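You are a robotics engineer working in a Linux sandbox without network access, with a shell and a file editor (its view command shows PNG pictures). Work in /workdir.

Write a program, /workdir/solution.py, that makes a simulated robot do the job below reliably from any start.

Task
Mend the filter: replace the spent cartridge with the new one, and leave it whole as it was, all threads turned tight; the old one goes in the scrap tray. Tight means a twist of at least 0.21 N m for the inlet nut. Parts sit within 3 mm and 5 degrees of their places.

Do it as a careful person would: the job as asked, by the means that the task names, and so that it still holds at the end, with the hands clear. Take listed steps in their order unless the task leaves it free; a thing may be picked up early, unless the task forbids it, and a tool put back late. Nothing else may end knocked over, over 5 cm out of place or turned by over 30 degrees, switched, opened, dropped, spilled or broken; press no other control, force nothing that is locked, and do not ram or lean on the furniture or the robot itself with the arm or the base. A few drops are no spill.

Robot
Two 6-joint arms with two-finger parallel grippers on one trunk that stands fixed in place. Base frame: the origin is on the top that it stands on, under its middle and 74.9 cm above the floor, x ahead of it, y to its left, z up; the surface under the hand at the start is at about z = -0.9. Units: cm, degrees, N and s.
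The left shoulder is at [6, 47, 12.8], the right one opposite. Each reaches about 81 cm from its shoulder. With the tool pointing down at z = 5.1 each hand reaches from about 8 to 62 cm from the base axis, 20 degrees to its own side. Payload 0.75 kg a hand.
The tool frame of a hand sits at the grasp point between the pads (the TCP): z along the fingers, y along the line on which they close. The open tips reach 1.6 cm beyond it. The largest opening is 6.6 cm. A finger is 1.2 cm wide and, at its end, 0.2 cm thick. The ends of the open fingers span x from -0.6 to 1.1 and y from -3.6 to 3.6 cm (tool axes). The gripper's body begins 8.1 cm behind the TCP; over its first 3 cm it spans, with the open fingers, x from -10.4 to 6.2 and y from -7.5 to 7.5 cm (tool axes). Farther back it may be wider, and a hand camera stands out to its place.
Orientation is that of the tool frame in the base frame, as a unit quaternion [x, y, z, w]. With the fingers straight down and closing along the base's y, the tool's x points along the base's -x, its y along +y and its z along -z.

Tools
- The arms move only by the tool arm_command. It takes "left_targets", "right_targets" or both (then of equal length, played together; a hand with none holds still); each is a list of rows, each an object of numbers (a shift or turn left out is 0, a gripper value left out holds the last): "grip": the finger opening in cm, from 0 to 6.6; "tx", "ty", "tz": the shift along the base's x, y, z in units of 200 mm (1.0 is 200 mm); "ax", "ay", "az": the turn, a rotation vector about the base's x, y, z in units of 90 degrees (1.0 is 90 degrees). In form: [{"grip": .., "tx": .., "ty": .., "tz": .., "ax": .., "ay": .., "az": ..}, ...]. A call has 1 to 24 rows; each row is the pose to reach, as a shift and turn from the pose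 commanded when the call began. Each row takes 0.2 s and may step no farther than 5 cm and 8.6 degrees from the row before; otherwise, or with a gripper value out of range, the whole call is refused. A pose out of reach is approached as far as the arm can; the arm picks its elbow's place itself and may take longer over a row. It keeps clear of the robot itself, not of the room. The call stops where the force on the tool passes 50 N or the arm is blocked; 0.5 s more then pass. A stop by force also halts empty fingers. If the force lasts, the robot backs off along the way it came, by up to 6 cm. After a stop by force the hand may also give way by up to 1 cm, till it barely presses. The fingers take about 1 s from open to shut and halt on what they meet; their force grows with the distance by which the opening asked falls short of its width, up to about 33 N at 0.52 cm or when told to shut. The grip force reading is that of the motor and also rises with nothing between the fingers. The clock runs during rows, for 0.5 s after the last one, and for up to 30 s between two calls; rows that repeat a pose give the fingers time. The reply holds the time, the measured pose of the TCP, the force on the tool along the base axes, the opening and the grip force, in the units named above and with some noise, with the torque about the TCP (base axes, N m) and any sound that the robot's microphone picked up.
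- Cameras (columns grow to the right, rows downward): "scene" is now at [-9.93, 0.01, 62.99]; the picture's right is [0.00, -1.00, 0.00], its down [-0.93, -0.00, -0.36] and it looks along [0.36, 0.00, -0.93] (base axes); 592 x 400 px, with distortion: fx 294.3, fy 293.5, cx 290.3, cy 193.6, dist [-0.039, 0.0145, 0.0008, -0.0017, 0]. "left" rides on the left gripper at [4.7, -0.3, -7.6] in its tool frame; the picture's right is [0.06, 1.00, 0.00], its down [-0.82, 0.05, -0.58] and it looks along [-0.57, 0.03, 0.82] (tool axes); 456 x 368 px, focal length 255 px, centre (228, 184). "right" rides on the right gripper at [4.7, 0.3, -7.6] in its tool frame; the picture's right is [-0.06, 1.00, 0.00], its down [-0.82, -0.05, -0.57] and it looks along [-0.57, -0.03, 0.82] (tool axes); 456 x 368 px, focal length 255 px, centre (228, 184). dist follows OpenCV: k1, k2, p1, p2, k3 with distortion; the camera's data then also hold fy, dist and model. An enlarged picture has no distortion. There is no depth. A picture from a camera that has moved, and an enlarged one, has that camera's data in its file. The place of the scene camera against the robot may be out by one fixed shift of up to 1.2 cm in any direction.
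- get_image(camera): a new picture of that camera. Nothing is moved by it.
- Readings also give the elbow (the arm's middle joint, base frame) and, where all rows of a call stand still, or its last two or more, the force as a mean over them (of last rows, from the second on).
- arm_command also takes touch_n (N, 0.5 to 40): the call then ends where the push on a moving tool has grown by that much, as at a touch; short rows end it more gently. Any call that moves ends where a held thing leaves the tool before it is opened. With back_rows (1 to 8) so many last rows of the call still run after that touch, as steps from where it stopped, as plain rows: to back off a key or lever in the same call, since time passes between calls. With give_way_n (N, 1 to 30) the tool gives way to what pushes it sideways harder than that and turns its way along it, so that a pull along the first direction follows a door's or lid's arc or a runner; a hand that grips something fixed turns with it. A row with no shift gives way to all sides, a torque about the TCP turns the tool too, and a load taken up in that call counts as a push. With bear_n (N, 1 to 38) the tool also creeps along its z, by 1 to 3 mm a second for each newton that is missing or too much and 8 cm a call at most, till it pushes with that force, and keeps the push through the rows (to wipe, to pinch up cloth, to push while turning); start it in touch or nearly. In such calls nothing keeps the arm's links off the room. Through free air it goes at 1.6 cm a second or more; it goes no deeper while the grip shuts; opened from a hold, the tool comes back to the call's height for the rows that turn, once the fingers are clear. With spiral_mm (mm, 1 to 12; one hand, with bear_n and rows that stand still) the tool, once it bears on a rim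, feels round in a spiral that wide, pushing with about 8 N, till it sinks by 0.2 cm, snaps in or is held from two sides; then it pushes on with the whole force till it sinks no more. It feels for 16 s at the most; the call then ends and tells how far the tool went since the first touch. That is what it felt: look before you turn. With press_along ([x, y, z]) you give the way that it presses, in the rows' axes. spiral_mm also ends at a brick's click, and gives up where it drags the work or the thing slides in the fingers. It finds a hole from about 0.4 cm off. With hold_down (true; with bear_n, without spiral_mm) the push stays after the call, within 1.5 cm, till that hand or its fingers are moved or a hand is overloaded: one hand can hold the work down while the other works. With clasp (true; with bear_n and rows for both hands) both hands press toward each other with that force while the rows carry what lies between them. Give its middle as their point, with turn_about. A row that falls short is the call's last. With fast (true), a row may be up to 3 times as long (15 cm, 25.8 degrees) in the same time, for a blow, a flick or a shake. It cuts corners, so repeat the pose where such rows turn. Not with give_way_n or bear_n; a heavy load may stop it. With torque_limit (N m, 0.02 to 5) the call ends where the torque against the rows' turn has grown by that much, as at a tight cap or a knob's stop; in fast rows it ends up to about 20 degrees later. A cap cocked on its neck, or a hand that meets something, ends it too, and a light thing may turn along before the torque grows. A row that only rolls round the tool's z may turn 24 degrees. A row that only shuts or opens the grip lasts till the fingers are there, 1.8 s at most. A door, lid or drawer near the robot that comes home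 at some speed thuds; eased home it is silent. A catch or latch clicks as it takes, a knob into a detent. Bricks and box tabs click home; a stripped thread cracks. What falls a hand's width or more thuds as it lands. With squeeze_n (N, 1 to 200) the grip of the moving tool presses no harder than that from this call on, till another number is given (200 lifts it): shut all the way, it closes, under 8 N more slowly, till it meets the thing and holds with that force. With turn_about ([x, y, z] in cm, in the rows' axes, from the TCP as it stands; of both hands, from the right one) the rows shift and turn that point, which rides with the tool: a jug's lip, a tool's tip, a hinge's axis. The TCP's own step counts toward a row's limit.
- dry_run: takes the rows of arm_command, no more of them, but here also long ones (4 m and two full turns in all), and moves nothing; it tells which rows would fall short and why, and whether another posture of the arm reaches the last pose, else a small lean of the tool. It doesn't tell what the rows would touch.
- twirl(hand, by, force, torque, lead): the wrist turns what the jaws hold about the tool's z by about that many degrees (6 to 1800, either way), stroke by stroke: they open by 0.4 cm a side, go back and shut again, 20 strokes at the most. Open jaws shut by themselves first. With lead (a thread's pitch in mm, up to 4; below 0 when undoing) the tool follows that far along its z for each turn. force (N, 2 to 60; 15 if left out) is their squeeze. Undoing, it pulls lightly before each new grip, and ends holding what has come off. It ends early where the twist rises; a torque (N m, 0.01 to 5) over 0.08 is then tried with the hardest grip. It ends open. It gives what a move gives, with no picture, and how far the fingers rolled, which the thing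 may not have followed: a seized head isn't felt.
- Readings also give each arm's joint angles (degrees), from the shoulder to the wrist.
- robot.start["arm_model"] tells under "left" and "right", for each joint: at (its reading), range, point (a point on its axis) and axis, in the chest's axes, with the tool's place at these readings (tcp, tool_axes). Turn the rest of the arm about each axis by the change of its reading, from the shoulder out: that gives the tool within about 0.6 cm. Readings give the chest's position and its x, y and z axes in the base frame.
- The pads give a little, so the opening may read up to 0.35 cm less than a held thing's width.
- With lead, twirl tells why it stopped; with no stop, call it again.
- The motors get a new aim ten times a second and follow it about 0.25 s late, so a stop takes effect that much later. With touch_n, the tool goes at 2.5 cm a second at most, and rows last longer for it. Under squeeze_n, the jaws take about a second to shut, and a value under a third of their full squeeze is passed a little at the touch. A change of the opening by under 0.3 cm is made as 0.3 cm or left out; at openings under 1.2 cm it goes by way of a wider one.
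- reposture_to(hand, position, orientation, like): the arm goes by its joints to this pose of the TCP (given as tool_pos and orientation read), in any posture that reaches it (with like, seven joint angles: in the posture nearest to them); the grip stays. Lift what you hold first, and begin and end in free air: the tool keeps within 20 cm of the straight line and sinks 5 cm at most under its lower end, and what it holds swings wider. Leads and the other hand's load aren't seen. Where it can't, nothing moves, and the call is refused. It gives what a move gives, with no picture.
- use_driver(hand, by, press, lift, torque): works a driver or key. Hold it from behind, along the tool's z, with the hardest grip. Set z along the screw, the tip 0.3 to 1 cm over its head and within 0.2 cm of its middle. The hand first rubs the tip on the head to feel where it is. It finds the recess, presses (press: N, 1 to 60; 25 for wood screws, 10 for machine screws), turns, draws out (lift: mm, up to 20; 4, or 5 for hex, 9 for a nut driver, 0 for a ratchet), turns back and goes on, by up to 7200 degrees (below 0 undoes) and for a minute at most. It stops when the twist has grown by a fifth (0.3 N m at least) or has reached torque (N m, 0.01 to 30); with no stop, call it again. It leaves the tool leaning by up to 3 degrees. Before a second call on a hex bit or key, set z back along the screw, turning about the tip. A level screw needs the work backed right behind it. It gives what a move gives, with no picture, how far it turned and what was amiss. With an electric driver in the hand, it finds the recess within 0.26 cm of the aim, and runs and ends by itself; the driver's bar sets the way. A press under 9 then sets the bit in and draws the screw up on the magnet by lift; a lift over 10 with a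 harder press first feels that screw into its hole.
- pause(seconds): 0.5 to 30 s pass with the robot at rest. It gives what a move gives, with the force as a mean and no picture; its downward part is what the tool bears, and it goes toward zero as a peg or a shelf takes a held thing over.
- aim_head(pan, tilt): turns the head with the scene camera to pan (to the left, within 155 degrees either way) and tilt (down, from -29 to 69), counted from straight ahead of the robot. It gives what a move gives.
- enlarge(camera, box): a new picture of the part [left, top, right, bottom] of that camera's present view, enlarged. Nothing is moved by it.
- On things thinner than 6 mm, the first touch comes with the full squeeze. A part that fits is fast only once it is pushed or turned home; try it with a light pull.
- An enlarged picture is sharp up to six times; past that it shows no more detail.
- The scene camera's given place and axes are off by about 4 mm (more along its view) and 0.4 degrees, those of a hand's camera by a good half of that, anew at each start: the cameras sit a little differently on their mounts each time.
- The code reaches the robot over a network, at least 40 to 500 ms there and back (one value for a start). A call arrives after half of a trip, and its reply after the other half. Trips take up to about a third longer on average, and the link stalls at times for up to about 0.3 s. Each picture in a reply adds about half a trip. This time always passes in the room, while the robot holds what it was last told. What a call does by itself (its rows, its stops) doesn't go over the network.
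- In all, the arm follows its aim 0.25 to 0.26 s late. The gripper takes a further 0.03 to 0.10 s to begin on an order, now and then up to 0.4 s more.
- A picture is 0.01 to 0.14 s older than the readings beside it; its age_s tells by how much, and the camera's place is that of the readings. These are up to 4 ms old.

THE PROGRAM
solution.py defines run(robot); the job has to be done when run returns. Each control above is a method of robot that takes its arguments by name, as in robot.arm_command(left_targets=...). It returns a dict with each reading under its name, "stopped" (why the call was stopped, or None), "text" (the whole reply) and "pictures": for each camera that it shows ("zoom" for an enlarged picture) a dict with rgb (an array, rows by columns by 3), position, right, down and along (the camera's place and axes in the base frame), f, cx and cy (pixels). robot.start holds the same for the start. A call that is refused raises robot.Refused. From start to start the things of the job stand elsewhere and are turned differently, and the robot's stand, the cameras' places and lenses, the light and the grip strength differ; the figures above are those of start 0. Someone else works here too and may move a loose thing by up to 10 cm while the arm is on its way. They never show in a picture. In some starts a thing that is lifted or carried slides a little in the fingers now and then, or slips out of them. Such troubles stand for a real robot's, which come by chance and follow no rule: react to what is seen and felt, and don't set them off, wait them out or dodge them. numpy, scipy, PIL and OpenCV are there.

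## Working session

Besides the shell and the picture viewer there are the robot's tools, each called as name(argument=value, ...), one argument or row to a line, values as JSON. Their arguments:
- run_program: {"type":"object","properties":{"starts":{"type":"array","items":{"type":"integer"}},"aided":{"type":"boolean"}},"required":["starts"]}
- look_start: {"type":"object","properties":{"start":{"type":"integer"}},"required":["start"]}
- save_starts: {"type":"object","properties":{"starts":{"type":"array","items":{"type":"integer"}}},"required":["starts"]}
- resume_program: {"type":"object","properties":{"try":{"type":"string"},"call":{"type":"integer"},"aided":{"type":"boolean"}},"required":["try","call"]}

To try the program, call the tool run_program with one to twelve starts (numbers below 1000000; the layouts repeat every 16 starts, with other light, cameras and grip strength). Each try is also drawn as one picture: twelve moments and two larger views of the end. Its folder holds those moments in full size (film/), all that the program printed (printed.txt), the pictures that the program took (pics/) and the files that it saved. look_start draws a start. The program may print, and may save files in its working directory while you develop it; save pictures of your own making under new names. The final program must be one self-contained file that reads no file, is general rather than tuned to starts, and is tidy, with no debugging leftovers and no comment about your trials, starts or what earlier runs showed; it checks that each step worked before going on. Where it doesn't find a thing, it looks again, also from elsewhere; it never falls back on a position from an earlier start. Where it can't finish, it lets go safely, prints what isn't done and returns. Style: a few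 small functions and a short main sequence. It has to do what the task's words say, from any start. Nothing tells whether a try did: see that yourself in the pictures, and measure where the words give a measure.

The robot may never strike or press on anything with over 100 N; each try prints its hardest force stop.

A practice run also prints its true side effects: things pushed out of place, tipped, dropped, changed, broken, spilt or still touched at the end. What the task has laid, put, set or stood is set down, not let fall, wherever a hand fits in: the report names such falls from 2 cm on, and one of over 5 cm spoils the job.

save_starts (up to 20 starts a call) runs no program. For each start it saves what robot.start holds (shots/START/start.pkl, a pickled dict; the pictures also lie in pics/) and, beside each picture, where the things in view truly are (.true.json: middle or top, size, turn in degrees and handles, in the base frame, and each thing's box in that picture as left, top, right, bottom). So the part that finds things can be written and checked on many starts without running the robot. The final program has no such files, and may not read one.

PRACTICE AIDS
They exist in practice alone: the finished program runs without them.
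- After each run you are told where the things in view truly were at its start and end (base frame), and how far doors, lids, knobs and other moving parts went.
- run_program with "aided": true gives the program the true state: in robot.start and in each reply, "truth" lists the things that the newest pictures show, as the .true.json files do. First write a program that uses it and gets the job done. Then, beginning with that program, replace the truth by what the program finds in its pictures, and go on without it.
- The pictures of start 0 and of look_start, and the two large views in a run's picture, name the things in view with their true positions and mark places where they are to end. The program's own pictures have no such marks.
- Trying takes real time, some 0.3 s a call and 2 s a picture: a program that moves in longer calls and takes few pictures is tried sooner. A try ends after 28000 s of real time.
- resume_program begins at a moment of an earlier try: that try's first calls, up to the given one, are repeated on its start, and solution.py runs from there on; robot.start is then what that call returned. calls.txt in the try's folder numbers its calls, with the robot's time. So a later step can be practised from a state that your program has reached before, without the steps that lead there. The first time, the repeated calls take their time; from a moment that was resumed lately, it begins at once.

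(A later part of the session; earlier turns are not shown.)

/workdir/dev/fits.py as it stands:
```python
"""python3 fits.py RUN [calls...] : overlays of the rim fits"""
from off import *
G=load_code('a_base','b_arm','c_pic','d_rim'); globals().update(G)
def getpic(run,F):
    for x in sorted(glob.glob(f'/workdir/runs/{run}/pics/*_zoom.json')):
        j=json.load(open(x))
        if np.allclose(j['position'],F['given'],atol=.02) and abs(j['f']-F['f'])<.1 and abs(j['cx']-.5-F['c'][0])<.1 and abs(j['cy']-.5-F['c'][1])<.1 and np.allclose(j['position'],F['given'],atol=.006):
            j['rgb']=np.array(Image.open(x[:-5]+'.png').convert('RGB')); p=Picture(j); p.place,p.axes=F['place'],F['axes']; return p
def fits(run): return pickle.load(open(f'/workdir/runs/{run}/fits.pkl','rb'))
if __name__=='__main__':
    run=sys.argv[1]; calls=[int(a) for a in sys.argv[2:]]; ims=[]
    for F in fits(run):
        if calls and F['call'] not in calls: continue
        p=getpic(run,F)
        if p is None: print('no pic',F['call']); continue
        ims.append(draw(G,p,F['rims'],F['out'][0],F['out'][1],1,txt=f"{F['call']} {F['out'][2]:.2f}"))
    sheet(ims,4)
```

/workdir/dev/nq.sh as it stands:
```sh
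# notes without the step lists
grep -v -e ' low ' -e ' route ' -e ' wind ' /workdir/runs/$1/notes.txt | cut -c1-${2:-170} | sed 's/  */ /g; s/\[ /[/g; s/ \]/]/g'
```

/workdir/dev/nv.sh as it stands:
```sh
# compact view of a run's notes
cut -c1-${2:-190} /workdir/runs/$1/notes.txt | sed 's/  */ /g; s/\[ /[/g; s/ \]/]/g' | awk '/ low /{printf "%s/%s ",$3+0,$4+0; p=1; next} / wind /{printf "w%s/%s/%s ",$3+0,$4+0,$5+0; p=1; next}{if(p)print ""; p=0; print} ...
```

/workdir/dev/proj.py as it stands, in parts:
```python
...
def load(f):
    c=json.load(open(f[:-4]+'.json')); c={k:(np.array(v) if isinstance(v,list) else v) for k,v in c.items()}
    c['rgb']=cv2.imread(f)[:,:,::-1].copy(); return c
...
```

run_program(
  starts=[38,39,40,41,42,43,44,45,46,47],
  aided=true,
)

```text
start 38: the program ran to its end; ended at 993 s after 560 calls; force stops 0; side effects: none; picture: runs/028_start38/film.png
truly, at the start (base frame, cm): new cartridge middle [12.8, -8.5, 1.2], turned -123.0 degrees; filter housing middle [12.6, 12.6, 8.2], turned -100.0 degrees; inlet nut middle [12.6, 12.6, 14.5], turned -37.0 degrees; scrap top [3.7, -21.4, -0.3], turned -100.0 degrees; leaflet middle [39.3, 14.1, 12.4], turned -118.0 degrees
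truly, at the end (base frame, cm): filter housing middle [12.6, 12.6, 8.2], turned -100.0 degrees; inlet nut middle [12.6, 12.6, 14.2], turned -44.0 degrees; spent cartridge middle [4.0, -21.2, 1.6], turned -118.0 degrees; scrap top [3.7, -21.4, -0.3], turned -100.0 degrees; leaflet middle [39.3, 14.1, 12.4], turned -118.0 degrees; scrap tray middle [3.7, -21.4, 1.0], turned -100.0 degrees
The filter is mended.

start 39: the program ran to its end; ended at 1131 s after 674 calls; force stops 0; side effects: none; picture: runs/028_start39/film.png
truly, at the start (base frame, cm): new cartridge middle [23.7, 7.1, 1.7], turned -136.0 degrees; filter housing middle [13.4, 8.3, 8.6], turned -78.0 degrees; inlet nut middle [13.4, 8.3, 14.6], turned 46.0 degrees; scrap top [22.2, -12.8, 0.3], turned -163.0 degrees; leaflet middle [45.1, 18.4, 13.7], turned -73.0 degrees; scrap tray middle [22.2, -12.8, 1.5], turned -163.0 degrees
truly, at the end (base frame, cm): new cartridge middle [13.4, 8.4, 6.8], turned 170.0 degrees; filter housing middle [13.4, 8.4, 8.6], turned -80.0 degrees; inlet nut middle [13.4, 8.3, 14.5], turned -55.0 degrees; spent cartridge middle [21.6, -12.6, 2.1], turned -95.0 degrees; scrap top [22.2, -12.8, 0.3], turned -163.0 degrees; leaflet middle [45.1, 18.4, 13.7], turned -73.0 degrees; scrap tray middle [22.2, -12.8, 1.5], turned -163.0 degrees
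The filter is mended.

start 40: the program ran to its end; ended at 353 s after 215 calls; force stops 0; side effects: none; picture: runs/028_start40/film.png
truly, at the start (base frame, cm): new cartridge middle [17.5, 6.9, 1.8], turned -60.0 degrees; filter housing middle [13.8, -11.4, 8.8], turned 100.0 degrees; inlet nut middle [13.8, -11.4, 14.8], turned 40.0 degrees; scrap top [10.4, 23.6, 0.4], turned 100.0 degrees; scrap tray middle [10.4, 23.6, 1.7], turned 100.0 degrees
truly, at the end (base frame, cm): new cartridge middle [17.5, 6.9, 1.8], turned -60.0 degrees; filter housing middle [13.8, -11.4, 8.8], turned 100.0 degrees; inlet nut middle [13.8, -11.4, 14.7], turned 88.0 degrees; scrap tray middle [10.4, 23.6, 1.7], turned 100.0 degrees
Stopped, as the pile of rings is nowhere to be seen. Not done: pile of rings set aside; spent cartridge put in the scrap tray; new cartridge fitted to the filter; pile of rings fitted to the filter; housing fitted to the filter; inlet nut fitted to the filter

start 41: the program ran to its end; ended at 904 s after 586 calls; force stops 0; side effects: none; picture: runs/028_start41/film.png
truly, at the start (base frame, cm): new cartridge middle [5.6, -9.0, 0.9], turned -131.0 degrees; filter housing middle [8.6, 4.4, 7.5], turned -93.0 degrees; inlet nut middle [8.6, 4.4, 13.3], turned 14.0 degrees; scrap top [1.7, -23.3, -0.5], turned -102.0 degrees; leaflet middle [24.5, -1.5, 11.6], turned -100.0 degrees
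truly, at the end (base frame, cm): filter housing middle [8.6, 4.5, 7.5], turned -91.0 degrees; inlet nut middle [8.6, 4.4, 13.2], turned -59.0 degrees; spent cartridge middle [1.0, -22.4, 1.3], turned -34.0 degrees; scrap top [1.7, -23.2, -0.5], turned -102.0 degrees
The filter is mended.

start 42: the program ran to its end; ended at 1072 s after 619 calls; force stops 0; side effects: none; picture: runs/028_start42/film.png
truly, at the start (base frame, cm): new cartridge middle [11.0, 4.1, 1.1], turned 127.0 degrees; filter housing middle [20.3, 10.6, 7.7], turned -96.0 degrees; inlet nut middle [20.3, 10.6, 13.4], turned 51.0 degrees; scrap top [7.6, -17.1, -0.2], turned 76.0 degrees; leaflet middle [39.9, -4.1, 12.5], turned -98.0 degrees; scrap tray middle [7.6, -17.1, 1.1], turned 76.0 degrees
truly, at the end (base frame, cm): filter housing middle [20.3, 10.5, 7.7], turned -95.0 degrees; inlet nut middle [20.3, 10.6, 13.3], turned -27.0 degrees; spent cartridge middle [7.0, -16.7, 1.5], turned -72.0 degrees; scrap top [7.6, -17.1, -0.2], turned 76.0 degrees
The filter is mended.

start 43: the program ran to its end; ended at 932 s after 556 calls; force stops 0; side effects: none; picture: runs/028_start43/film.png
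truly, at the start (base frame, cm): new cartridge middle [15.0, -9.4, 1.2], turned 27.0 degrees; filter housing middle [11.9, 10.8, 7.9], turned -85.0 degrees; inlet nut middle [11.9, 10.8, 13.8], turned 128.0 degrees; scrap top [12.2, -24.3, -0.2], turned -85.0 degrees; leaflet middle [35.8, 9.7, 12.8], turned -75.0 degrees; scrap tray middle [12.2, -24.3, 1.1], turned -85.0 degrees
truly, at the end (base frame, cm): filter housing middle [11.9, 10.8, 7.9], turned -84.0 degrees; inlet nut middle [11.9, 10.8, 13.7], turned 171.0 degrees; spent cartridge middle [11.6, -24.2, 1.6], turned -122.0 degrees; scrap top [12.2, -24.3, -0.2], turned -85.0 degrees; scrap tray middle [12.2, -24.3, 1.1], turned -85.0 degrees; leaflet middle [35.8, 9.7, 12.8], turned -75.0 degrees
The filter is mended.

start 44: the program ran to its end; ended at 694 s after 339 calls; force stops 0; side effects: none; picture: runs/028_start44/film.png
truly, at the start (base frame, cm): new cartridge middle [-4.9, -14.2, 0.9], turned 50.0 degrees; filter housing middle [5.1, 9.0, 7.7], turned -93.0 degrees; inlet nut middle [5.1, 9.0, 13.5], turned -93.0 degrees; scrap top [0.4, -25.8, -0.5], turned -93.0 degrees; leaflet middle [24.5, 9.2, 12.8], turned -102.0 degrees; scrap tray middle [0.4, -25.8, 0.8], turned -93.0 degrees
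truly, at the end (base frame, cm): outlet screen middle [5.1, 8.9, 3.6], turned -95.0 degrees; new cartridge middle [-4.9, -14.2, 0.9], turned 50.0 degrees; mineral bead cup middle [8.4, 28.1, 0.0], turned -130.0 degrees; sediment pad middle [8.4, 28.1, 1.6], turned -130.0 degrees; inlet screen middle [8.3, 28.1, 2.6], turned -130.0 degrees; filter housing middle [-1.5, 23.9, 3.7], turned -125.0 degrees; inlet nut middle [-9.4, 15.5, 0.3], turned 130.0 degrees; spent cartridge middle [5.1, 8.9, 5.9], turned -96.0 degrees; scrap top [0.4, -25.8, -0.5], turned -93.0 degrees; leaflet middle [24.5, 9.2, 12.8], turned -102.0 degrees
Stopped, as no hand can get at the spent cartridge. Not done: spent cartridge put in the scrap tray; new cartridge fitted to the filter; pile of rings fitted to the filter; housing fitted to the filter; inlet nut fitted to the filter

start 45: the program ran to its end; ended at 894 s after 543 calls; force stops 0; side effects: none; picture: runs/028_start45/film.png
truly, at the start (base frame, cm): new cartridge middle [21.3, -5.0, 1.2], turned -69.0 degrees; filter housing middle [13.2, 5.4, 7.8], turned -102.0 degrees; inlet nut middle [13.2, 5.4, 13.5], turned -5.0 degrees; scrap top [2.9, -28.1, -0.1], turned -102.0 degrees; leaflet middle [45.1, -2.5, 12.3], turned -102.0 degrees; scrap tray middle [2.9, -28.1, 1.2], turned -102.0 degrees
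truly, at the end (base frame, cm): filter housing middle [13.2, 5.5, 7.8], turned 126.0 degrees; inlet nut middle [13.2, 5.4, 13.5], turned -22.0 degrees; spent cartridge middle [3.1, -27.9, 1.6], turned -116.0 degrees; scrap top [2.9, -28.1, -0.1], turned -102.0 degrees; scrap tray middle [2.9, -28.1, 1.2], turned -102.0 degrees
The filter is mended.

start 46: the program ran to its end; ended at 576 s after 301 calls; force stops 0; side effects: none; picture: runs/028_start46/film.png
truly, at the start (base frame, cm): new cartridge middle [18.6, 11.9, 1.0], turned 135.0 degrees; filter housing middle [12.1, -9.1, 7.7], turned 102.0 degrees; inlet nut middle [12.1, -9.1, 13.6], turned 7.0 degrees; scrap top [8.0, 25.8, -0.4], turned 102.0 degrees; scrap tray middle [8.0, 25.8, 1.0], turned 102.0 degrees
truly, at the end (base frame, cm): new cartridge middle [18.6, 11.9, 1.0], turned 135.0 degrees; filter housing middle [12.1, -9.0, 7.7], turned -116.0 degrees; inlet nut middle [12.1, -9.1, 13.5], turned 81.0 degrees; scrap top [8.0, 25.8, -0.4], turned 102.0 degrees; scrap tray middle [8.0, 25.8, 1.0], turned 102.0 degrees
Stopped, as the nut slipped from the fingers. Not done: inlet nut set aside; housing set aside; pile of rings set aside; spent cartridge put in the scrap tray; new cartridge fitted to the filter; pile of rings fitted to the filter; housing fitted to the filter; inlet nut fitted to the filter

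start 47: the program ran to its end; ended at 1225 s after 600 calls; force stops 0; side effects: none; picture: runs/028_start47/film.png
truly, at the start (base frame, cm): new cartridge middle [24.9, 11.4, 1.3], turned 72.0 degrees; filter housing middle [14.9, 10.0, 8.0], turned -101.0 degrees; inlet nut middle [14.9, 10.0, 13.7], turned -101.0 degrees; scrap top [5.3, -23.8, -0.1], turned -101.0 degrees; leaflet middle [42.1, -2.1, 12.4], turned -114.0 degrees; scrap tray middle [5.3, -23.8, 1.2], turned -101.0 degrees
truly, at the end (base frame, cm): new cartridge middle [14.9, 10.0, 6.2], turned -2.0 degrees; filter housing middle [14.9, 10.0, 8.0], turned -103.0 degrees; inlet nut middle [14.9, 10.0, 13.7], turned -65.0 degrees; spent cartridge middle [4.4, -23.8, 1.7], turned -90.0 degrees; scrap top [5.3, -23.6, -0.1], turned -101.0 degrees; scrap tray middle [5.3, -23.6, 1.2], turned -101.0 degrees
The filter is mended.
```

```bash
cd /workdir; for r in 40 46; do echo == $r; sh dev/nv.sh 028_start$r | grep -v ' view ' | cut -c1-200 | head -70; done
```

```text
== 40
[7] spot inlet nut 2.50 [11.79 -10.53 16.6] [1.16 -0.42 1.28] 1.30
[9] chart 1.03 [0. 0. 0.] -0.50 [8.43 23.99 -0.1]
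[9] views 1373 8.45
[26] route [-1.44 -1.18 -0.05] [4.06 0.26 2.7] 3.70 1.69 3.25
[29] route [2.15 -2.5 1.27] [-3.37 -0.4 2.47] 3.33 0.98 3.26
[32] route [-3.17 -0.6 2.37] [0.84 0.57 0.79] 3.23 0.93 3.20
[37] calibrate right [1.48 -0.05 -0.2 -0.96 -2.71 -0.64 -0.01 -0. -0.73 -0.26 0.04 0.03 14.01 -11.32 16.15 1.05] 
 [0.63 0.2 0.92 0.44 4.73 3.19 1.19 0.67 0.62 0.92 0.53 0.62]
[41] chart 1.05 [1.7 -0.54 0.67] -0.04 [10.18 23.51 0.36]
[44] spot new cartridge 2.50 [17.9 7. 3.29] [0.91 0.24 -0.41] 1.24
[44] LOCATED new cartridge [17.72 6.95 3.71]
[44] plan inlet nut [1.68] right [14.01 -11.32 15.9 0. 0. 0.] [6. -26. 2.26 0. 0. 0.] True
[44] sweep -150.00 150.00 8.80
[47] look inlet nut [14. -11.34 16.16] [-0.02 -0.01 0.01] 1.21
[53] grasp inlet nut [0.03 -0.04 -0.07 0.21 0.03 -0.02] 2.99 3.16
2.6/0 -1.8/0 -5.9/0 -19/0.01 
[62] look inlet nut [14.04 -11.31 16.18] [0.02 0.04 0.15] 1.20
[68] grasp inlet nut [-0.03 -0.03 0.01 322.66 0.05 -0.21] 3.01 3.16
-0.9/0.04 -7.7/0.04 -14/0.04 
[76] look inlet nut [14.19 -10.78 16.49] [0.02 -0.48 0.51] 0.12
[76] MISSED the inlet nut is not where it was
[84] spot new cartridge 1.20 [17.99 7.03 3.12] [0.27 0.08 -0.59] 1.36
[87] spot inlet nut 1.20 [14.11 -9.57 13.83] [-0.06 0.73 -2.15] 0.24
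[88] spot inlet nut 11 [13.27 -5.41 -0.24] [-0.9 4.89 -2.75] 0.56
[89] spot inlet nut 2.50 [2.22 26.44 -0.24] [0.54 2.97 -2.75] 0.19
[90] spot inlet nut 2.50 [3.3 20.24 -0.1] [1.06 -0.48 -2.61] 0.21
[91] spot inlet nut 2.50 [-18.06 -43.48 1.22] [-2.03 1.01 -1.29] 0.18
[94] spot inlet nut 1.20 [13.79 -10.88 15.92] [-0.39 -0.58 -0.05] 0.24
[95] spot inlet nut 11 [13.5 -6.35 -0.24] [-0.67 3.95 -2.75] 0.55
[96] spot inlet nut 2.50 [-15.16 4.21 0.41] [1.44 1.31 -2.11] 0.29
[97] spot inlet nut 2.50 [20.29 -14.68 4.95] [-1.75 0.83 2.44] 0.22
[98] spot inlet nut 2.50 [-35.9 7.57 0.83] [-0.39 1.03 -1.69] 0.23
[101] spot inlet nut 1.20 [15.91 -11.05 13.83] [1.74 -0.75 -2.15] 0.19
[102] spot inlet nut 11 [16.15 -16.83 -0.24] [1.97 -6.53 -2.75] 0.55
[103] spot inlet nut 2.50 [-31.55 -6.3 4.15] [1.18 -2.48 1.64] 0.23
[104] spot inlet nut 2.50 [-14.06 4.91 0.78] [2.04 -0.75 -1.73] 0.29
[105] spot inlet nut 2.50 [-32.83 -7.95 -0.24] [-0.94 1.52 -2.75] 0.25
[105] views 800 5.91
[108] spot inlet nut 1.20 [14. -11.32 16.05] [-0.18 -1.02 0.08] 0.90
[108] LOCATED inlet nut [13.06 -19.29 2.51]
[112] spot inlet nut 1.20 [13.89 -18.07 3.42] [0.83 1.22 0.91] 0.10
[113] spot inlet nut 11 [15.45 -17.45 -0.24] [2.39 1.85 -2.75] 0.56
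[114] spot inlet nut 2.50 [21.06 -11.86 -0.24] [2.86 1.58 -2.75] 0.20
[115] spot inlet nut 2.50 [2.16 23.13 2.24] [0.12 1.64 -0.28] 0.21
[116] spot inlet nut 2.50 [3.48 26.4 4.51] [2.2 0.69 1.99] 0.25
[117] spot new cartridge 1.20 [17.99 7.03 3.12] [0.27 0.08 -0.59] 1.36
[117] plan housing [1.94] right [14.01 -11.32 11.81 0. 0. 0.] [4. -26. 7.65 0. 0. 0.] True
[119] look housing [14.05 -11.32 13.68] [0.04 -0. 0.16] 0.32
[119] MISSED the housing is not where it was
[126] spot inlet nut 1.20 [14.84 -18.77 0.88] [1.78 0.53 -1.63] 0.10
[127] spot inlet nut 11 [15.45 -17.45 -0.24] [2.39 1.85 -2.75] 0.56
[128] spot inlet nut 2.50 [20.16 -16.46 -0.24] [1.95 -3.02 -2.75] 0.24
[129] spot inlet nut 2.50 [2.24 21.26 4.67] [0.39 -1.15 2.16] 0.21
[130] spot inlet nut 2.50 [5.5 16.76 0.21] [2.69 -1.23 -2.3] 0.24
[131] spot new cartridge 1.20 [17.99 7.03 3.12] [0.27 0.08 -0.59] 1.36
[134] spot housing 1.20 [14.08 -11.36 15.77] [0.07 -0.04 2.26] 0.67
[134] LOCATED housing [17.08 -12.81 9.35]
[137] spot inlet nut 1.20 [14.69 -18.64 1.33] [1.62 0.65 -1.18] 0.11
[138] spot inlet nut 11 [15.45 -17.44 -0.24] [2.39 1.85 -2.75] 0.57
[139] spot inlet nut 2.50 [20.08 -16.45 -0.24] [1.88 -3.01 -2.75] 0.22
[140] spot inlet nut 2.50 [2.38 25.55 -0.24] [0.72 2.98 -2.75] 0.22
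[141] spot inlet nut 2.50 [4.02 27.52 2.24] [2.56 1.41 -0.27] 0.29
[142] spot housing 1.20 [14.79 -11.72 11.79] [-2.29 1.1 2.44] 0.29
[143] spot housing 11 [14.55 -11.56 11.74] [-2.52 1.25 2.39] 0.46
[144] spot new cartridge 1.20 [17.98 7.02 3.13] [0.27 0.08 -0.57] 1.35
[144] plan pile of rings [7.7] right [14.01 -11.32 11.03 75. 0. 0.] [4. -24. 2.27 0. 0. 0.] True
[147] look pile of rings [14.01 -11.32 12.83] [0. 0. 0.] 0.00
[147] MISSED the pile of rings is not where it was
[155] spot inlet nut 1.20 [14.72 -18.67 1.24] [1.65 0.62 -1.28] 0.10
[156] spot inlet nut 11 [15.45 -17.45 -0.24] [2.39 1.85 -2.75] 0.56
== 46
[7] spot inlet nut 2.50 [13.49 -9.4 13.16] [2.68 -0.93 -2.15] 1.27
[9] chart 1.03 [0. 0. 0.] -0.50 [8.16 24.52 -0.1]
[9] views 1352 8.40
[26] route [-1.59 -1.22 -0.79] [5.43 0.87 2.72] 3.33 1.68 2.92
[29] route [3.49 -2.39 1.42] [-3.81 -0.97 2.18] 3.35 0.99 3.07
[32] route [-4.54 -0.25 1.69] [2.06 0.77 0.52] 3.22 0.93 2.83
[37] calibrate right [0.57 0.03 0.07 -4.32 -0.7 4.35 0.02 0.21 0.13 0.03 -0.11 -0.05 12.95 -9.46 14.96 1.02] 
 [0.6 1.1 0.37 1.57 0.25 0.52 0.58 0.68 1.97 0.43 0.3 1.31]
[41] chart 1.02 [-0.33 -0.15 1.36] -0.71 [8.31 25.02 -0.31]
[44] spot new cartridge 2.50 [19.61 11.56 2.31] [0.4 0.18 -0.61] 1.25
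[44] LOCATED new cartridge [19.31 11.45 2.92]
[44] plan inlet nut [1.7] right [12.95 -9.46 14.71 0. 0. 0.] [6. -24. 1.51 0. 0. 0.] True
[44] sweep -150.00 150.00 6.70
[47] look inlet nut [12.96 -9.51 14.96] [0.01 -0.05 -0.01] 1.19
[52] grasp inlet nut [-0.02 -0.03 -0.29 0.18 0.18 0.06] 2.85 3.06
0.5/0 -7.9/0.01 -17.7/0.01 
[60] look inlet nut [12.91 -9.51 14.94] [-0.01 0.02 0.18] 1.17
[68] grasp inlet nut [-0.04 -0.05 -0.14 316.15 -0.05 0.03] 2.93 3.06
[70] STOPPED stopped in row 8 (right hand): the held thing left the tool; the commanded pose is now the measured one
[70] MISSED the right arm was stopped: stopped in row 8 (right hand): the held thing left the tool; the commanded pose is now the measured one
[78] spot new cartridge 1.20 [19.65 11.59 2.23] [0.34 0.14 -0.69] 1.36
[81] spot inlet nut 1.20 [13.05 -9.49 14.68] [0.14 0.02 -0.26] 1.28
[81] plan inlet nut [1.7] right [12.91 -9.51 14.69 0. 0. 0.] [6. -24. 1.51 0. 0. 0.] True
[81] sweep -150.00 150.00 6.67
[84] look inlet nut [12.95 -9.5 14.88] [0.04 0.02 -0.06] 1.22
[94] grasp inlet nut [-0.05 0.08 -0.21 0.19 0.11 -0.02] 2.92 3.06
0.9/0 -12.1/0 -11.1/0.01 -19.7/0 
[103] look inlet nut [12.93 -9.51 14.84] [-0.06 -0.35 0.18] 1.20
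[108] grasp inlet nut [-0. 0.04 0.04 317.84 -0.15 0.3] 2.86 3.06
[109] STOPPED stopped in row 9 (right hand): the held thing left the tool; the commanded pose is now the measured one
[109] MISSED the nut slipped from the fingers
[116] spot new cartridge 1.20 [19.67 11.59 2.2] [0.35 0.15 -0.71] 1.36
[119] spot inlet nut 1.20 [13.03 -9.5 14.68] [0.1 0.01 -0.15] 1.27
[119] plan inlet nut [1.7] right [12.93 -9.51 14.59 0. 0. 0.] [6. -24. 1.51 0. 0. 0.] True
[119] sweep -150.00 150.00 6.66
[122] look inlet nut [12.94 -9.48 14.8] [0.01 0.03 -0.03] 1.16
[132] grasp inlet nut [0.16 -0.48 0.13 0.55 1.45 0.54] 2.93 3.06
0.3/0 2.4/0.01 -5/0.01 -9.3/0 
[141] look inlet nut [12.93 -9.5 14.87] [-0.29 -0.08 0.1] 1.16
[151] grasp inlet nut [-0.02 -0.01 -0.37 314.38 0.5 0.14] 2.87 3.06
[152] STOPPED stopped in row 9 (right hand): the held thing left the tool; the commanded pose is now the measured one
[152] MISSED the nut slipped from the fingers
[159] spot new cartridge 1.20 [19.67 11.6 2.2] [0.36 0.15 -0.72] 1.36
[162] spot inlet nut 1.20 [13.08 -9.52 14.6] [0.14 -0.01 -0.28] 1.26
[162] plan inlet nut [1.7] right [12.93 -9.5 14.62 0. 0. 0.] [6. -24. 1.51 0. 0. 0.] True
[162] sweep -150.00 150.00 6.67
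[165] look inlet nut [12.93 -9.48 14.84] [0. 0.02 -0.03] 1.23
[175] grasp inlet nut [-0.01 0.02 -0.1 -0.29 0.17 -0.11] 2.93 3.06
3.3/0 -3.3/0 -10.8/0.01 -13.2/0 
[184] look inlet nut [12.9 -9.5 14.85] [-0.15 -0.39 0.] 1.18
[191] grasp inlet nut [0.03 0.03 0.03 316.05 0.16 0.13] 2.85 3.06
[192] STOPPED stopped in row 9 (right hand): the held thing left the tool; the commanded pose is now the measured one
[192] MISSED the nut slipped from the fingers
[199] spot new cartridge 1.20 [19.67 11.59 2.2] [0.36 0.15 -0.72] 1.36
[202] spot inlet nut 1.20 [13.06 -9.51 14.64] [0.16 -0.01 -0.21] 1.28
[202] plan inlet nut [1.7] right [12.9 -9.5 14.6 0. 0. 0.] [6. -24. 1.51 0. 0. 0.] True
[202] sweep -150.00 150.00 6.63
[205] look inlet nut [12.92 -9.51 14.83] [0.02 -0. -0.02] 1.20
[210] grasp inlet nut [0. 0.07 -0.09 -0.18 0.11 -0.21] 2.93 3.06
2/0 -3.5/0 -5.5/0.01 -8/0.01 
[219] look inlet nut [12.92 -9.47 14.85] [-0.1 -0.28 0.02] 1.21
[220] STOPPED stopped in row 5 (right hand): the held thing left the tool; the commanded pose is now the measured one
[220] MISSED the right arm was stopped: stopped in row 5 (right hand): the held thing left the tool; the commanded pose is now the measured one
[228] spot new cartridge 1.20 [19.66 11.59 2.21] [0.35 0.14 -0.7] 1.36
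[231] spot inlet nut 1.20 [13.05 -9.5 14.65] [0.14 -0.03 -0.19] 1.27
[231] plan inlet nut [1.7] right [12.92 -9.47 14.6 0. 0. 0.] [6. -24. 1.51 0. 0. 0.] True
[231] sweep -150.00 150.00 6.64
[234] look inlet nut [12.93 -9.5 14.84] [0.01 -0.02 -0.] 1.16
[239] grasp inlet nut [-0.01 0.05 -0.17 0.22 0.19 -0.1] 2.93 3.06
5.2/0 2.5/0 -10.6/0 -16.8/0.01 
```

```bash
cd /workdir; python3 - <<'E'
import pickle,numpy as np
np.set_printoptions(precision=2,suppress=True,linewidth=200)
s,log=pickle.load(open('/workdir/runs/028_start46/log.pkl','rb'))
for h in('left','right'):
    m=s['arm_model'][h]; print(h,m['at'],m['range'],m['axis'])
for i in range(45,71):
    n,kw,r=log[i-1]
    rows=kw.get('right_targets',[{}])
    print(i,n,r.get('time'),r.get('right_joint angles'),r.get('right_tool_pos'),r.get('right_grip_width'),len(rows),{k:round(v*(20 if k[0]=='t' else 90),1) for k,v in rows[-1].items()},r.get('right_torque'))
E
```

```text
left [59.65, 11.64, 0.01, 61.35, 0.03, 107.73, 59.61] [[-175.0, 175.0], [-104.0, 70.0], [0.0, 0.0], [2.0, 178.0], [-175.0, 175.0], [-105.0, 126.0], [-175.0, 175.0]] [[0.0, 0.0, -1.0], [0.8629, 0.5053, 0.0], [0.0, 0.0, 0.0], [0.8629, 0.5053, 0.0], [-0.4832, 0.8252, -0.2926], [0.863, 0.5052, -0.0005], [0.0068, -0.0106, 0.9999]]
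right [59.71, 12.25, 0.0, 60.69, 0.19, 107.88, 59.64] [[-175.0, 175.0], [-104.0, 70.0], [0.0, 0.0], [2.0, 178.0], [-175.0, 175.0], [-105.0, 126.0], [-175.0, 175.0]] [[0.0, 0.0, 1.0], [-0.8635, 0.5044, 0.0], [0.0, 0.0, 0.0], [-0.8635, 0.5044, 0.0], [0.4822, 0.8255, 0.2934], [-0.864, 0.5035, 0.0032], [-0.01, -0.0108, -0.9999]]
45 arm_command 112.3 [65.9, -13.1, 0.0, 102.3, 4.4, 91.4, 95.3] [16.38, -20.1, 23.86] 6.6 24 {'tx': -10.0, 'ty': 21.4, 'tz': -9.3, 'ax': -3.4, 'ay': 5.4, 'az': -47.9} [-0.25, 0.06, 0.01]
46 arm_command 115.9 [79.0, 4.4, 0.0, 91.8, 4.3, 84.2, 145.2] [11.78, -9.5, 19.09] 6.6 14 {'tx': -4.7, 'ty': 10.6, 'tz': -4.6, 'ax': -3.4, 'ay': 1.5, 'az': -37.3} [-0.23, 0.0, 0.09]
47 enlarge None None None None 1 {} None
48 arm_command 118.4 [79.0, 6.1, 0.0, 98.0, 4.3, 76.7, 145.8] [11.79, -9.47, 14.76] 6.6 6 {'tx': 0.0, 'ty': -0.4, 'tz': -4.8, 'ax': -1.1, 'ay': 0.1, 'az': -1.0} [-0.24, 0.06, 0.04]
49 arm_command 120.3 [78.9, 5.8, 0.0, 98.3, 4.5, 76.3, 145.7] [11.78, -9.5, 14.77] 6.6 5 {'tx': -0.1, 'ty': 0.0, 'tz': 0.0, 'ax': 0.2, 'ay': 0.4, 'az': 0.4} [0.09, -0.09, -0.04]
50 arm_command 122.1 [78.7, 5.9, 0.0, 98.1, 4.5, 76.4, 145.4] [11.96, -9.48, 14.85] 6.6 5 {'tx': 0.1, 'ty': 0.0, 'tz': 0.0, 'ax': -0.1, 'ay': -0.0, 'az': 0.1} [-0.26, 0.03, -0.01]
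51 arm_command 123.9 [78.9, 6.0, 0.0, 98.2, 4.4, 76.4, 145.5] [11.87, -9.5, 14.72] 6.6 5 {'tx': -0.1, 'ty': -0.0, 'tz': -0.0, 'ax': -0.1, 'ay': -0.0, 'az': 0.0} [-0.13, -0.06, -0.01]
52 arm_command 125.5 [78.9, 6.1, 0.0, 98.4, 4.3, 76.2, 145.4] [11.84, -9.52, 14.53] 2.85 1 {'grip': 0.0} [0.2, -0.13, 0.01]
53 arm_command 126.9 [78.9, 6.1, 0.0, 98.4, 4.5, 76.2, 172.5] [11.82, -9.52, 14.52] 2.85 21 {'tx': 0.0, 'ty': 0.0, 'tz': 0.0, 'ax': 4.7, 'ay': -0.4, 'az': 59.8} [0.31, -0.05, 0.32]
54 arm_command 127.9 [78.8, 6.1, 0.0, 98.4, 4.6, 76.2, 172.5] [11.82, -9.52, 14.52] 2.85 17 {'tx': 0.1, 'ty': 0.3, 'tz': 1.2, 'ax': -8.1, 'ay': 2.0, 'az': -119.9} [0.13, -0.55, 0.33]
55 arm_command 129.3 [78.8, 6.1, 0.0, 98.4, 4.6, 76.2, 172.5] [11.82, -9.52, 14.53] 2.85 3 {'tx': -0.0, 'ty': -0.0, 'tz': 0.7, 'ax': 0.7, 'ay': -0.1, 'az': 0.0} [0.4, -0.39, 0.32]
56 arm_command 130.7 [78.8, 6.1, 0.0, 98.4, 4.6, 76.2, 172.5] [11.82, -9.52, 14.53] 2.85 3 {'tx': -0.0, 'ty': -0.0, 'tz': 0.5, 'ax': 0.5, 'ay': -0.1, 'az': 0.0} [0.41, -0.4, 0.33]
57 arm_command 131.7 [78.8, 6.1, 0.0, 98.4, 4.6, 76.2, 172.5] [11.82, -9.52, 14.53] 2.85 1 {'tx': 0.0, 'ty': 0.0, 'tz': -0.9, 'ax': -0.0, 'ay': -0.0, 'az': -0.1} [-0.33, -0.18, 0.33]
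58 arm_command 132.9 [78.8, 6.1, 0.0, 99.0, 4.8, 75.6, 172.5] [11.78, -9.56, 14.26] 4.46 1 {'grip': 401.7} [-0.24, -0.01, 0.4]
59 arm_command 136.6 [78.4, 4.8, 0.0, 100.5, 5.8, 74.1, -124.9] [11.69, -9.78, 14.42] 4.46 14 {'tx': -0.0, 'ty': 0.0, 'tz': 0.0, 'ax': -4.0, 'ay': 3.1, 'az': -59.8} [0.24, -0.13, 0.0]
60 enlarge None None None None 1 {} None
61 arm_command 139.3 [78.6, 5.1, 0.0, 99.4, 5.1, 75.6, -175.4] [11.75, -9.77, 14.79] 4.46 17 {'tx': -0.0, 'ty': 0.0, 'tz': 0.3, 'ax': 8.2, 'ay': -6.1, 'az': 119.9} [0.09, -0.01, -0.04]
62 arm_command 141.1 [78.8, 6.6, 0.0, 98.7, 4.5, 76.3, -174.5] [11.85, -9.64, 14.14] 4.44 5 {'tx': 0.3, 'ty': -0.2, 'tz': -1.7, 'ax': -2.9, 'ay': 0.1, 'az': -1.0} [0.08, 0.1, 0.07]
63 arm_command 142.8 [79.0, 6.7, 0.0, 98.4, 4.2, 76.3, -173.5] [11.87, -9.52, 14.15] 4.46 5 {'tx': -0.0, 'ty': 0.1, 'tz': 0.4, 'ax': 0.5, 'ay': -0.2, 'az': -0.7} [-0.23, 0.17, 0.03]
64 arm_command 144.6 [78.7, 6.7, 0.0, 98.4, 4.4, 76.3, -172.9] [11.98, -9.55, 14.22] 4.46 5 {'tx': -0.0, 'ty': 0.0, 'tz': 0.4, 'ax': 0.5, 'ay': 0.0, 'az': -0.8} [-0.22, -0.02, 0.03]
65 arm_command 146.4 [78.9, 6.3, 0.0, 98.4, 4.3, 76.2, -171.9] [11.89, -9.5, 14.47] 4.46 5 {'tx': -0.1, 'ty': 0.1, 'tz': 0.4, 'ax': 0.5, 'ay': -0.2, 'az': -0.5} [-0.09, -0.05, -0.01]
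66 arm_command 148.2 [78.9, 6.2, 0.0, 98.1, 4.4, 76.3, -171.7] [11.85, -9.38, 14.61] 4.46 5 {'tx': -0.0, 'ty': 0.0, 'tz': 0.2, 'ax': 0.2, 'ay': -0.1, 'az': -0.7} [-0.28, -0.01, 0.0]
67 arm_command 150.0 [79.0, 5.9, 0.0, 98.3, 4.1, 76.3, -170.5] [11.86, -9.5, 14.71] 4.46 5 {'tx': 0.0, 'ty': -0.0, 'tz': 0.1, 'ax': 0.0, 'ay': 0.0, 'az': -0.8} [-0.32, 0.02, 0.01]
68 arm_command 151.2 [79.0, 5.9, 0.0, 98.4, 4.3, 76.2, -170.5] [11.81, -9.5, 14.66] 2.93 1 {'grip': 0.0} [0.28, -0.07, -0.07]
69 arm_command 156.2 [80.4, 6.0, 0.0, 98.6, 3.7, 74.2, 126.2] [11.21, -8.78, 14.58] 2.66 21 {'tx': 0.0, 'ty': 0.0, 'tz': 0.0, 'ax': 3.8, 'ay': -2.2, 'az': 59.8} [0.15, 0.05, 0.96]
70 arm_command 159.1 [78.9, 6.8, 0.0, 96.9, 5.1, 72.8, 172.5] [12.02, -7.6, 14.92] 0.0 17 {'tx': 0.0, 'ty': 0.3, 'tz': 0.9, 'ax': -6.9, 'ay': 5.3, 'az': -120.6} [0.08, -0.1, 0.02]
```

```bash
cd /workdir; sh dev/nq.sh 028_start44 | grep -v -e ' view ' -e 'nut' | cut -c1-200 | tail -40; for r in 38 39 41 42 43 45 47; do echo == $r; sh dev/nq.sh 028_start$r | grep -e MISSED -e LOCATED -e thread -e tight -e SOUND -e 'seated inlet' -e cpu; done
```

```text
[42] chart 1.03 [0.37 -0.65 -0.41] -1.13 [-0.2 -25.86 -0.73]
[45] spot new cartridge 2.50 [-5.63 -14.46 2.25] [0.12 -0.17 -0.27] 1.37
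[45] LOCATED new cartridge [-5.65 -14.4 2.52]
[45] sweep -10.00 150.00 -0.52
[241] spot new cartridge 1.20 [-5.62 -14.49 2.17] [0.02 -0.08 -0.35] 1.45
[241] plan housing [1.7] left [4.31 8.76 10.39 15. 0. 0.] [-2. 24. 6.32 0. 0. 0.] True
[243] look housing [4.33 8.71 12.17] [0.02 -0.06 0.09] 0.89
[245] grasp housing [-0.04 -0.12 0.03 0.16 -0.04 0.02] 5.18 5.21
[247] in hand housing [0.14 -0.06 -0.12] [-0.47 0.27 0.] 1.19 [1.61] 5.18
[250] in hand housing [-0.04 -0.03 0.03] [0.64 0.44 0.] 1.32 [1.57] 5.18
[255] down housing [-0.04 -0.06 0.28 0.19 0.26 0.23]
[259] look housing [-2.02 23.82 8.03] [0.02 -0.13 -0.27] 1.44
[264] spot housing 1.20 [-2.25 24.17 7.02] [-0.23 0.35 -1.01] 1.46
[265] spot new cartridge 1.20 [-5.63 -14.47 2.23] [0.02 -0.07 -0.29] 1.45
[265] plan pile of rings [3.08] left [4.31 8.76 9.62 15. 0. 0.] [8. 28. 1.08 -30. 0. 0.] True
[267] look pile of rings [4.29 8.77 11.5] [-0.02 0. 0.09] 1.17
[270] grasp pile of rings [0.07 0.02 -0.04 -0.26 -0.09 -0.26] 4.11 4.32
[272] in hand pile of rings [0.02 0.04 -0.06] [0.69 0.15 0.01] 1.36 [1.18] 4.11
[275] in hand pile of rings [-0. 0.02 -0.02] [-0.34 0. -0.] 1.41 [1.21] 4.11
[281] down pile of rings [0. -0.17 0.06 -0.11 0.22 -0.39]
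[285] look pile of rings [7.97 27.82 2.89] [-0.02 -0.02 -0.04] 1.55
[290] spot housing 1.20 [-2.25 24.16 7.03] [-0.23 0.35 -1.] 1.46
[291] spot pile of rings 1.20 [7.57 28.09 2.46] [-0.4 0.27 -0.44] 1.59
[292] spot new cartridge 1.20 [-5.63 -14.48 2.2] [0.02 -0.08 -0.32] 1.45
[292] plan spent cartridge [14.2 inf 12.67 3.33] right [4.31 8.76 6.5 0. 12. 0.] [-0.2 -25.86 2.02 0. 12. 0.] True
[292] views 99 2.47
[319] calibrate right [0.68 0.24 0.46 -1.35 0.65 -3. 0.33 0.2 0.46 0.13 -0.03 -0.08 4.42 8.86 7.7 1.03] 
 [0.16 1.11 1.15 0.83 1.3 0.65 0.73 0.42 1.09 0.77 0.99 0.44]
[321] look spent cartridge [4.4 8.87 7.66] [-0.02 0.01 -0.05] 0.93
[323] grasp spent cartridge [-0.03 -0.01 -0. 0.01 0.1 0.04] 4.22 4.32
[325] STOPPED stopped in row 5 (right hand): the held thing left the tool; the commanded pose is now the measured one
[325] MISSED the right arm was stopped: stopped in row 5 (right hand): the held thing left the tool; the commanded pose is now the measured one
[333] spot housing 1.20 [-2.25 24.16 7.02] [-0.23 0.35 -1.] 1.46
[334] spot pile of rings 1.20 [7.56 28.09 2.47] [-0.41 0.26 -0.42] 1.59
[335] spot new cartridge 1.20 [-5.63 -14.47 2.22] [0.02 -0.07 -0.29] 1.45
[338] spot spent cartridge 1.20 [4.36 8.76 7.24] [0.04 -0.01 -0.17] 0.24
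[339] spot spent cartridge 11 [15.49 0.37 -0.18] [11.18 -8.4 -2.7] 0.70
[339] LOCATED spent cartridge [14.42 0.32 2.52]
[339] plan spent cartridge [inf inf inf inf] left [14.42 0.32 1.62 -150. 0. 0.] [-18. -18. 1.62 -150. 0. 0.] False
[339] cpu 25.25
== 38
[44] LOCATED new cartridge [13.59 -8.77 3.24]
[309] thread new cartridge [-0.07 -0.03 -10.54 0.17 0.08 -0.05] -0.65
[355] thread pile of rings [0.09 -0.02 -6.76 0.18 0.32 -0.04] -0.66
[409] thread housing [0.02 0.01 -9.31 0.15 -0.06 0.08] -0.64
[437] thread inlet nut [-0. 0.02 -0.95 0.06 -0.23 -0.1] -0.75
[551] tight [0.39 0.38 0.26 0.41 0.46]
[555] seated inlet nut [-0.01 -0.02 -0.32]
[560] cpu 31.06
== 39
[44] LOCATED new cartridge [23.71 7.22 3.44]
[348] thread new cartridge [-0.11 -0.04 -10.07 -0.34 0.12 0.02] -0.36
[393] thread pile of rings [-0.02 -0.04 -6.38 0.13 0.07 0.14] -0.38
[449] thread housing [-0.12 -0.06 -7.84 -0. -0.44 -0.2] 0.96
[454] thread housing [-0.13 -0.08 -0.61 0.01 -0.11 -0.33] 0.95
[460] thread housing [-0.11 -0.21 -0.53 0.02 0.29 -0.21] 1.03
[466] thread housing [-0.01 0.02 -0.88 0.05 -0.05 -0.07] 0.68
[471] thread housing [-0.28 -0.11 -0.51 -0.18 -0.11 -0.33] 1.05
[477] thread housing [0.04 -0.17 -0.52 -0.12 0.2 -0.14] 1.04
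[487] thread housing [-0.06 0.11 -1.84 -0.22 0.23 -0.44] -0.28
[517] thread inlet nut [-0. -0.07 -0.53 0.09 -0.08 0.12] -0.33
[665] tight [0.47]
[669] seated inlet nut [0.03 -0.02 -0.01]
[674] cpu 31.82
== 41
[42] LOCATED new cartridge [4.93 -8.67 2.78]
[273] LOCATED spent cartridge [0.27 -22.05 2.78]
[324] thread new cartridge [-0.04 -0.06 -9.75 -0.09 0.01 -0.17] -0.42
[372] thread pile of rings [-0.01 -0.05 -6.13 -0.17 0.19 -0.04] -0.37
[425] thread housing [0.03 0.05 -8.74 -0.01 -0.32 -0.03] -0.27
[452] thread inlet nut [-0.08 -0.11 -0.78 -0.05 -0.06 0.04] -0.58
[577] tight [0.59]
[581] seated inlet nut [-0.01 0.03 -0.07]
[586] cpu 32.67
== 42
[45] LOCATED new cartridge [10.75 4.22 2.75]
[225] MISSED the spent cartridge did not come to stand where it should
[359] thread new cartridge [0.06 -0.07 -9.65 0.16 0.23 0.19] -0.40
[407] thread pile of rings [0.03 -0.02 -6.13 -0.22 0.33 -0.08] -0.41
[462] thread housing [-0.07 -0.05 -8.77 -0.23 0.11 0.1] -0.41
[487] thread inlet nut [-0.02 -0.01 -0.65 -0.07 -0.07 0.13] -0.45
[610] tight [0.23 0.35 0.4 0.5]
[614] seated inlet nut [-0. -0. -0.06]
[619] cpu 30.22
== 43
[44] LOCATED new cartridge [14.48 -9.58 2.79]
[316] thread new cartridge [0.02 -0.1 -9.93 -0.12 0.25 0.15] -0.45
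[361] thread pile of rings [0.08 -0.07 -6.31 -0.29 -0.07 0.29] -0.45
[414] thread housing [0.02 -0.02 -8.89 0.31 -0.08 0.36] -0.39
[440] thread inlet nut [-0.01 -0.02 -0.75 -0. 0.09 0.11] -0.55
[547] tight [0.54]
[551] seated inlet nut [-0.01 0.01 -0.05]
[556] cpu 31.63
== 45
[44] LOCATED new cartridge [21.28 -5.07 2.7]
[290] thread new cartridge [0.09 0.08 -9.68 -0.2 0.38 0.35] -0.44
[340] thread pile of rings [0.06 0.03 -6.13 0.04 0.08 -0.33] -0.42
[397] thread housing [0.08 -0.04 -8.74 -0.01 0.05 0.3] -0.42
[426] thread inlet nut [-0.02 -0.01 -0.83 -0.1 0.16 0.12] -0.63
[534] tight [0.18 0.45]
[538] seated inlet nut [-0.01 0. -0.]
[543] cpu 27.64
== 47
[44] LOCATED new cartridge [23.77 10.98 2.96]
[305] thread new cartridge [-0.01 -0.01 -9.41 0.28 -0.06 -0.09] -0.05
[351] thread pile of rings [0.03 -0.02 -6.1 0.14 0.19 0.22] -0.31
[378] MISSED the housing slid in the fingers
[406] MISSED the housing slid in the fingers
[460] thread housing [-0. -0.01 -8.82 0.1 0.25 -0.04] -0.27
[487] thread inlet nut [-0.06 -0.05 -0.64 0.16 -0.2 0.22] -0.44
[591] tight [0.27 0.49]
[595] seated inlet nut [-0.01 0.01 0.02]
[600] cpu 31.56
```

View /workdir/runs/028_start44/film.png

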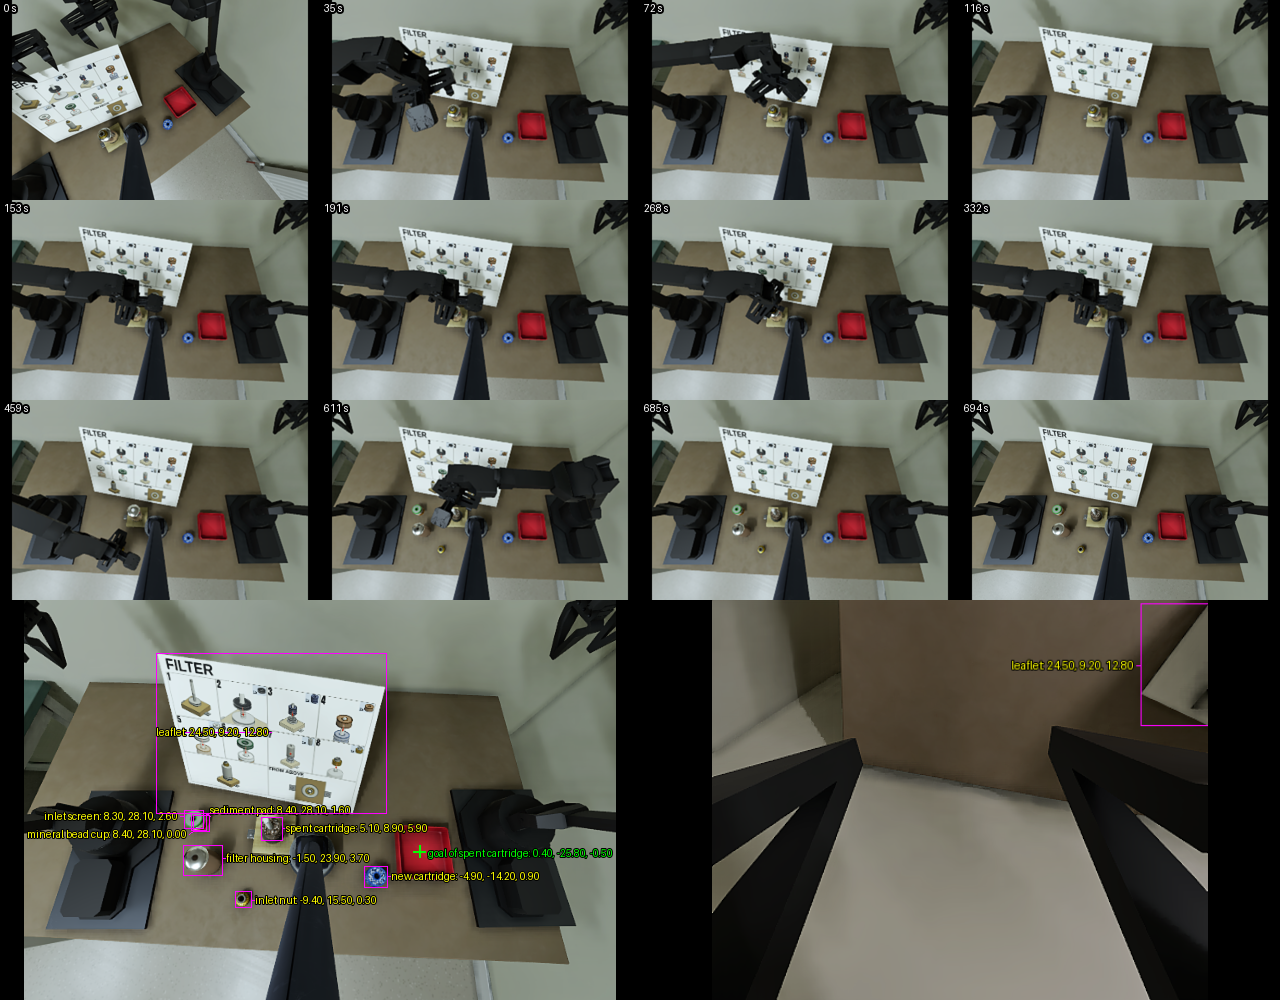

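```bash
cd /workdir/dev; python3 fits.py 027_start34 835 839 819 584; sh nv.sh 028_start42 | awk '/^\[21[0-9]\]/{p=1} p' | head -14;  sh nv.sh 028_start47 | awk '/^\[36[0-9]\]/{p=1} p' | head -34
```

```text
[210] spot housing 1.20 [20.61 28.43 7.1] [0.53 0.51 -0.95] 1.29
[211] spot pile of rings 1.20 [4.25 14. 2.39] [0.24 0.15 -0.64] 1.65
[212] spot new cartridge 1.20 [11.01 4.29 1.95] [0.27 0.07 -0.8] 1.43
[212] plan spent cartridge [7.63 5.12 13.07 5.3] left [19.95 10.6 6.57 0. 24. 0.] [7.26 -16.85 2.25 0. 24. 0.] True
[214] look spent cartridge [20. 10.56 7.42] [0.05 -0.05 -0.05] 0.71
[216] grasp spent cartridge [-0.02 -0.04 0.02 0.22 0.17 -0.02] 4.04 4.18
[218] route [-4.14 -12.83 3.77] [8.04 13.25 14.54] 0.71 0.71 0.71
[220] in hand spent cartridge [-0.08 0.04 -0.05] [-0.4 -0.26 0.18] 0.94 [1.18] 4.04
1.6/-1.3 0/-1.12 1.9/-0.8 
[225] MISSED the spent cartridge did not come to stand where it should
[231] spot inlet nut 1.20 [8.15 21.89 1.34] [0.17 0.04 -0.37] 1.23
[232] spot housing 1.20 [20.63 28.45 7.07] [0.55 0.53 -0.99] 1.30
[233] spot pile of rings 1.20 [4.25 14. 2.38] [0.24 0.15 -0.64] 1.65
[234] spot new cartridge 1.20 [11.01 4.29 1.96] [0.26 0.07 -0.78] 1.43
[360] spot housing 1.20 [13.82 26.01 8.21] [-0.27 0.27 -0.24] 1.26
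[361] spot spent cartridge 1.20 [3.39 -24.47 2.73] [-0.58 -0.64 -0.59] 1.28
[361] plan housing [6.65 0.] left [14.09 25.74 6.75 0. 0. 0.] [13.79 9.54 10.62 0. 0. 0.] True
[363] look housing [14.06 25.75 8.44] [-0.03 0.01 -0.01] 1.50
[366] grasp housing [0.13 -0. -0.08 -0.18 -0.24 0.1] 4.92 5.10
[368] in hand housing [0.08 0.1 0.37] [-0.28 -0.18 0.] 1.28 [1.65] 4.92
5.4/-0.2 4.2/-0.09 4.5/-0.1 4.3/-0.1 4.5/-0.06 4.8/-0.08 11.4/0.05 
[378] MISSED the housing slid in the fingers
[385] spot inlet nut 1.20 [-0.32 17.57 1.97] [-0.24 -0.3 0.01] 1.11
[386] spot housing 1.20 [13.77 26.01 8.36] [-0.29 0.26 -0.08] 1.23
[387] spot spent cartridge 1.20 [3.39 -24.47 2.75] [-0.58 -0.63 -0.57] 1.28
[390] spot housing 1.20 [13.8 26.06 8.28] [-0.26 0.31 -0.16] 1.25
[390] plan housing [6.65 0.] left [14.06 25.75 6.74 0. 0. 0.] [13.79 9.54 10.62 0. 0. 0.] True
[392] look housing [14.09 25.85 8.43] [0.02 0.1 -0.01] 1.42
[394] grasp housing [-0.02 0.09 0.04 0.09 -0.04 -0.18] 4.92 5.10
[396] in hand housing [0. 0.04 0.64] [-0.93 -0.65 0.01] 1.31 [1.22] 4.92
5.4/0.03 3.9/-0.05 4.5/-0.06 5.1/0.01 4.8/0.03 8.2/0.01 14.9/0.28 
[406] MISSED the housing slid in the fingers
[413] spot inlet nut 1.20 [-0.31 17.58 1.95] [-0.24 -0.3 -0.01] 1.11
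[414] spot housing 1.20 [13.87 25.82 8.29] [-0.22 -0.03 -0.14] 1.24
[415] spot spent cartridge 1.20 [3.39 -24.47 2.74] [-0.58 -0.64 -0.58] 1.29
[418] spot housing 1.20 [13.88 25.83 8.26] [-0.21 -0.01 -0.17] 1.25
[418] plan housing [6.65 0.] left [14.09 25.85 6.73 0. 0. 0.] [13.79 9.54 10.62 0. 0. 0.] True
[420] look housing [14.16 25.62 8.47] [0.07 -0.22 0.04] 1.44
[422] grasp housing [-0.07 -0.05 0.09 -0.1 0.07 0.17] 4.92 5.10
[424] in hand housing [0.11 -0.1 -0.25] [0.33 -0.25 0.] 1.32 [1.62] 4.92
[427] in hand housing [-0.06 -0.02 0.05] [-0.33 -0.13 0.] 1.20 [1.37] 4.92
5/-0.15 3.7/-0.08 4.9/-0.03 4.9/0.01 5.2/-0.05 3.7/-0.04 4/0.05 4/0.08 4.6/-0.03 3.8/-0.06 4.7/-0.05 5.2/0.06 5.2/-0.04 4.1/0 4/0.03 4/0.05 4.4/0.02 4.5/-0.03 3.4/0 4.7/0 4.3/0 4/-0.07 3.3/0.08 4.5/0.09 3.9/0.05 3.9/-0.01 4.4/-0.05 4.8/0.05 3.9/0.11 8.4/0.18 16.6/0.48 
[460] thread housing [-0. -0.01 -8.82 0.1 0.25 -0.04] -0.27
[464] look housing [13.83 9.45 12.44] [0.04 -0.09 -0.06] 0.93
[464] seated housing [0.03 -0.09 0.12]
[468] spot inlet nut 1.20 [-0.32 17.58 1.97] [-0.24 -0.3 0.01] 1.12
[469] spot spent cartridge 1.20 [3.39 -24.47 2.75] [-0.58 -0.63 -0.57] 1.28
[469] plan inlet nut [6.62 0.] left [-0.08 17.88 1.71 0. 0. 0.] [13.79 9.54 14.59 0. 0. 0.] True
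```

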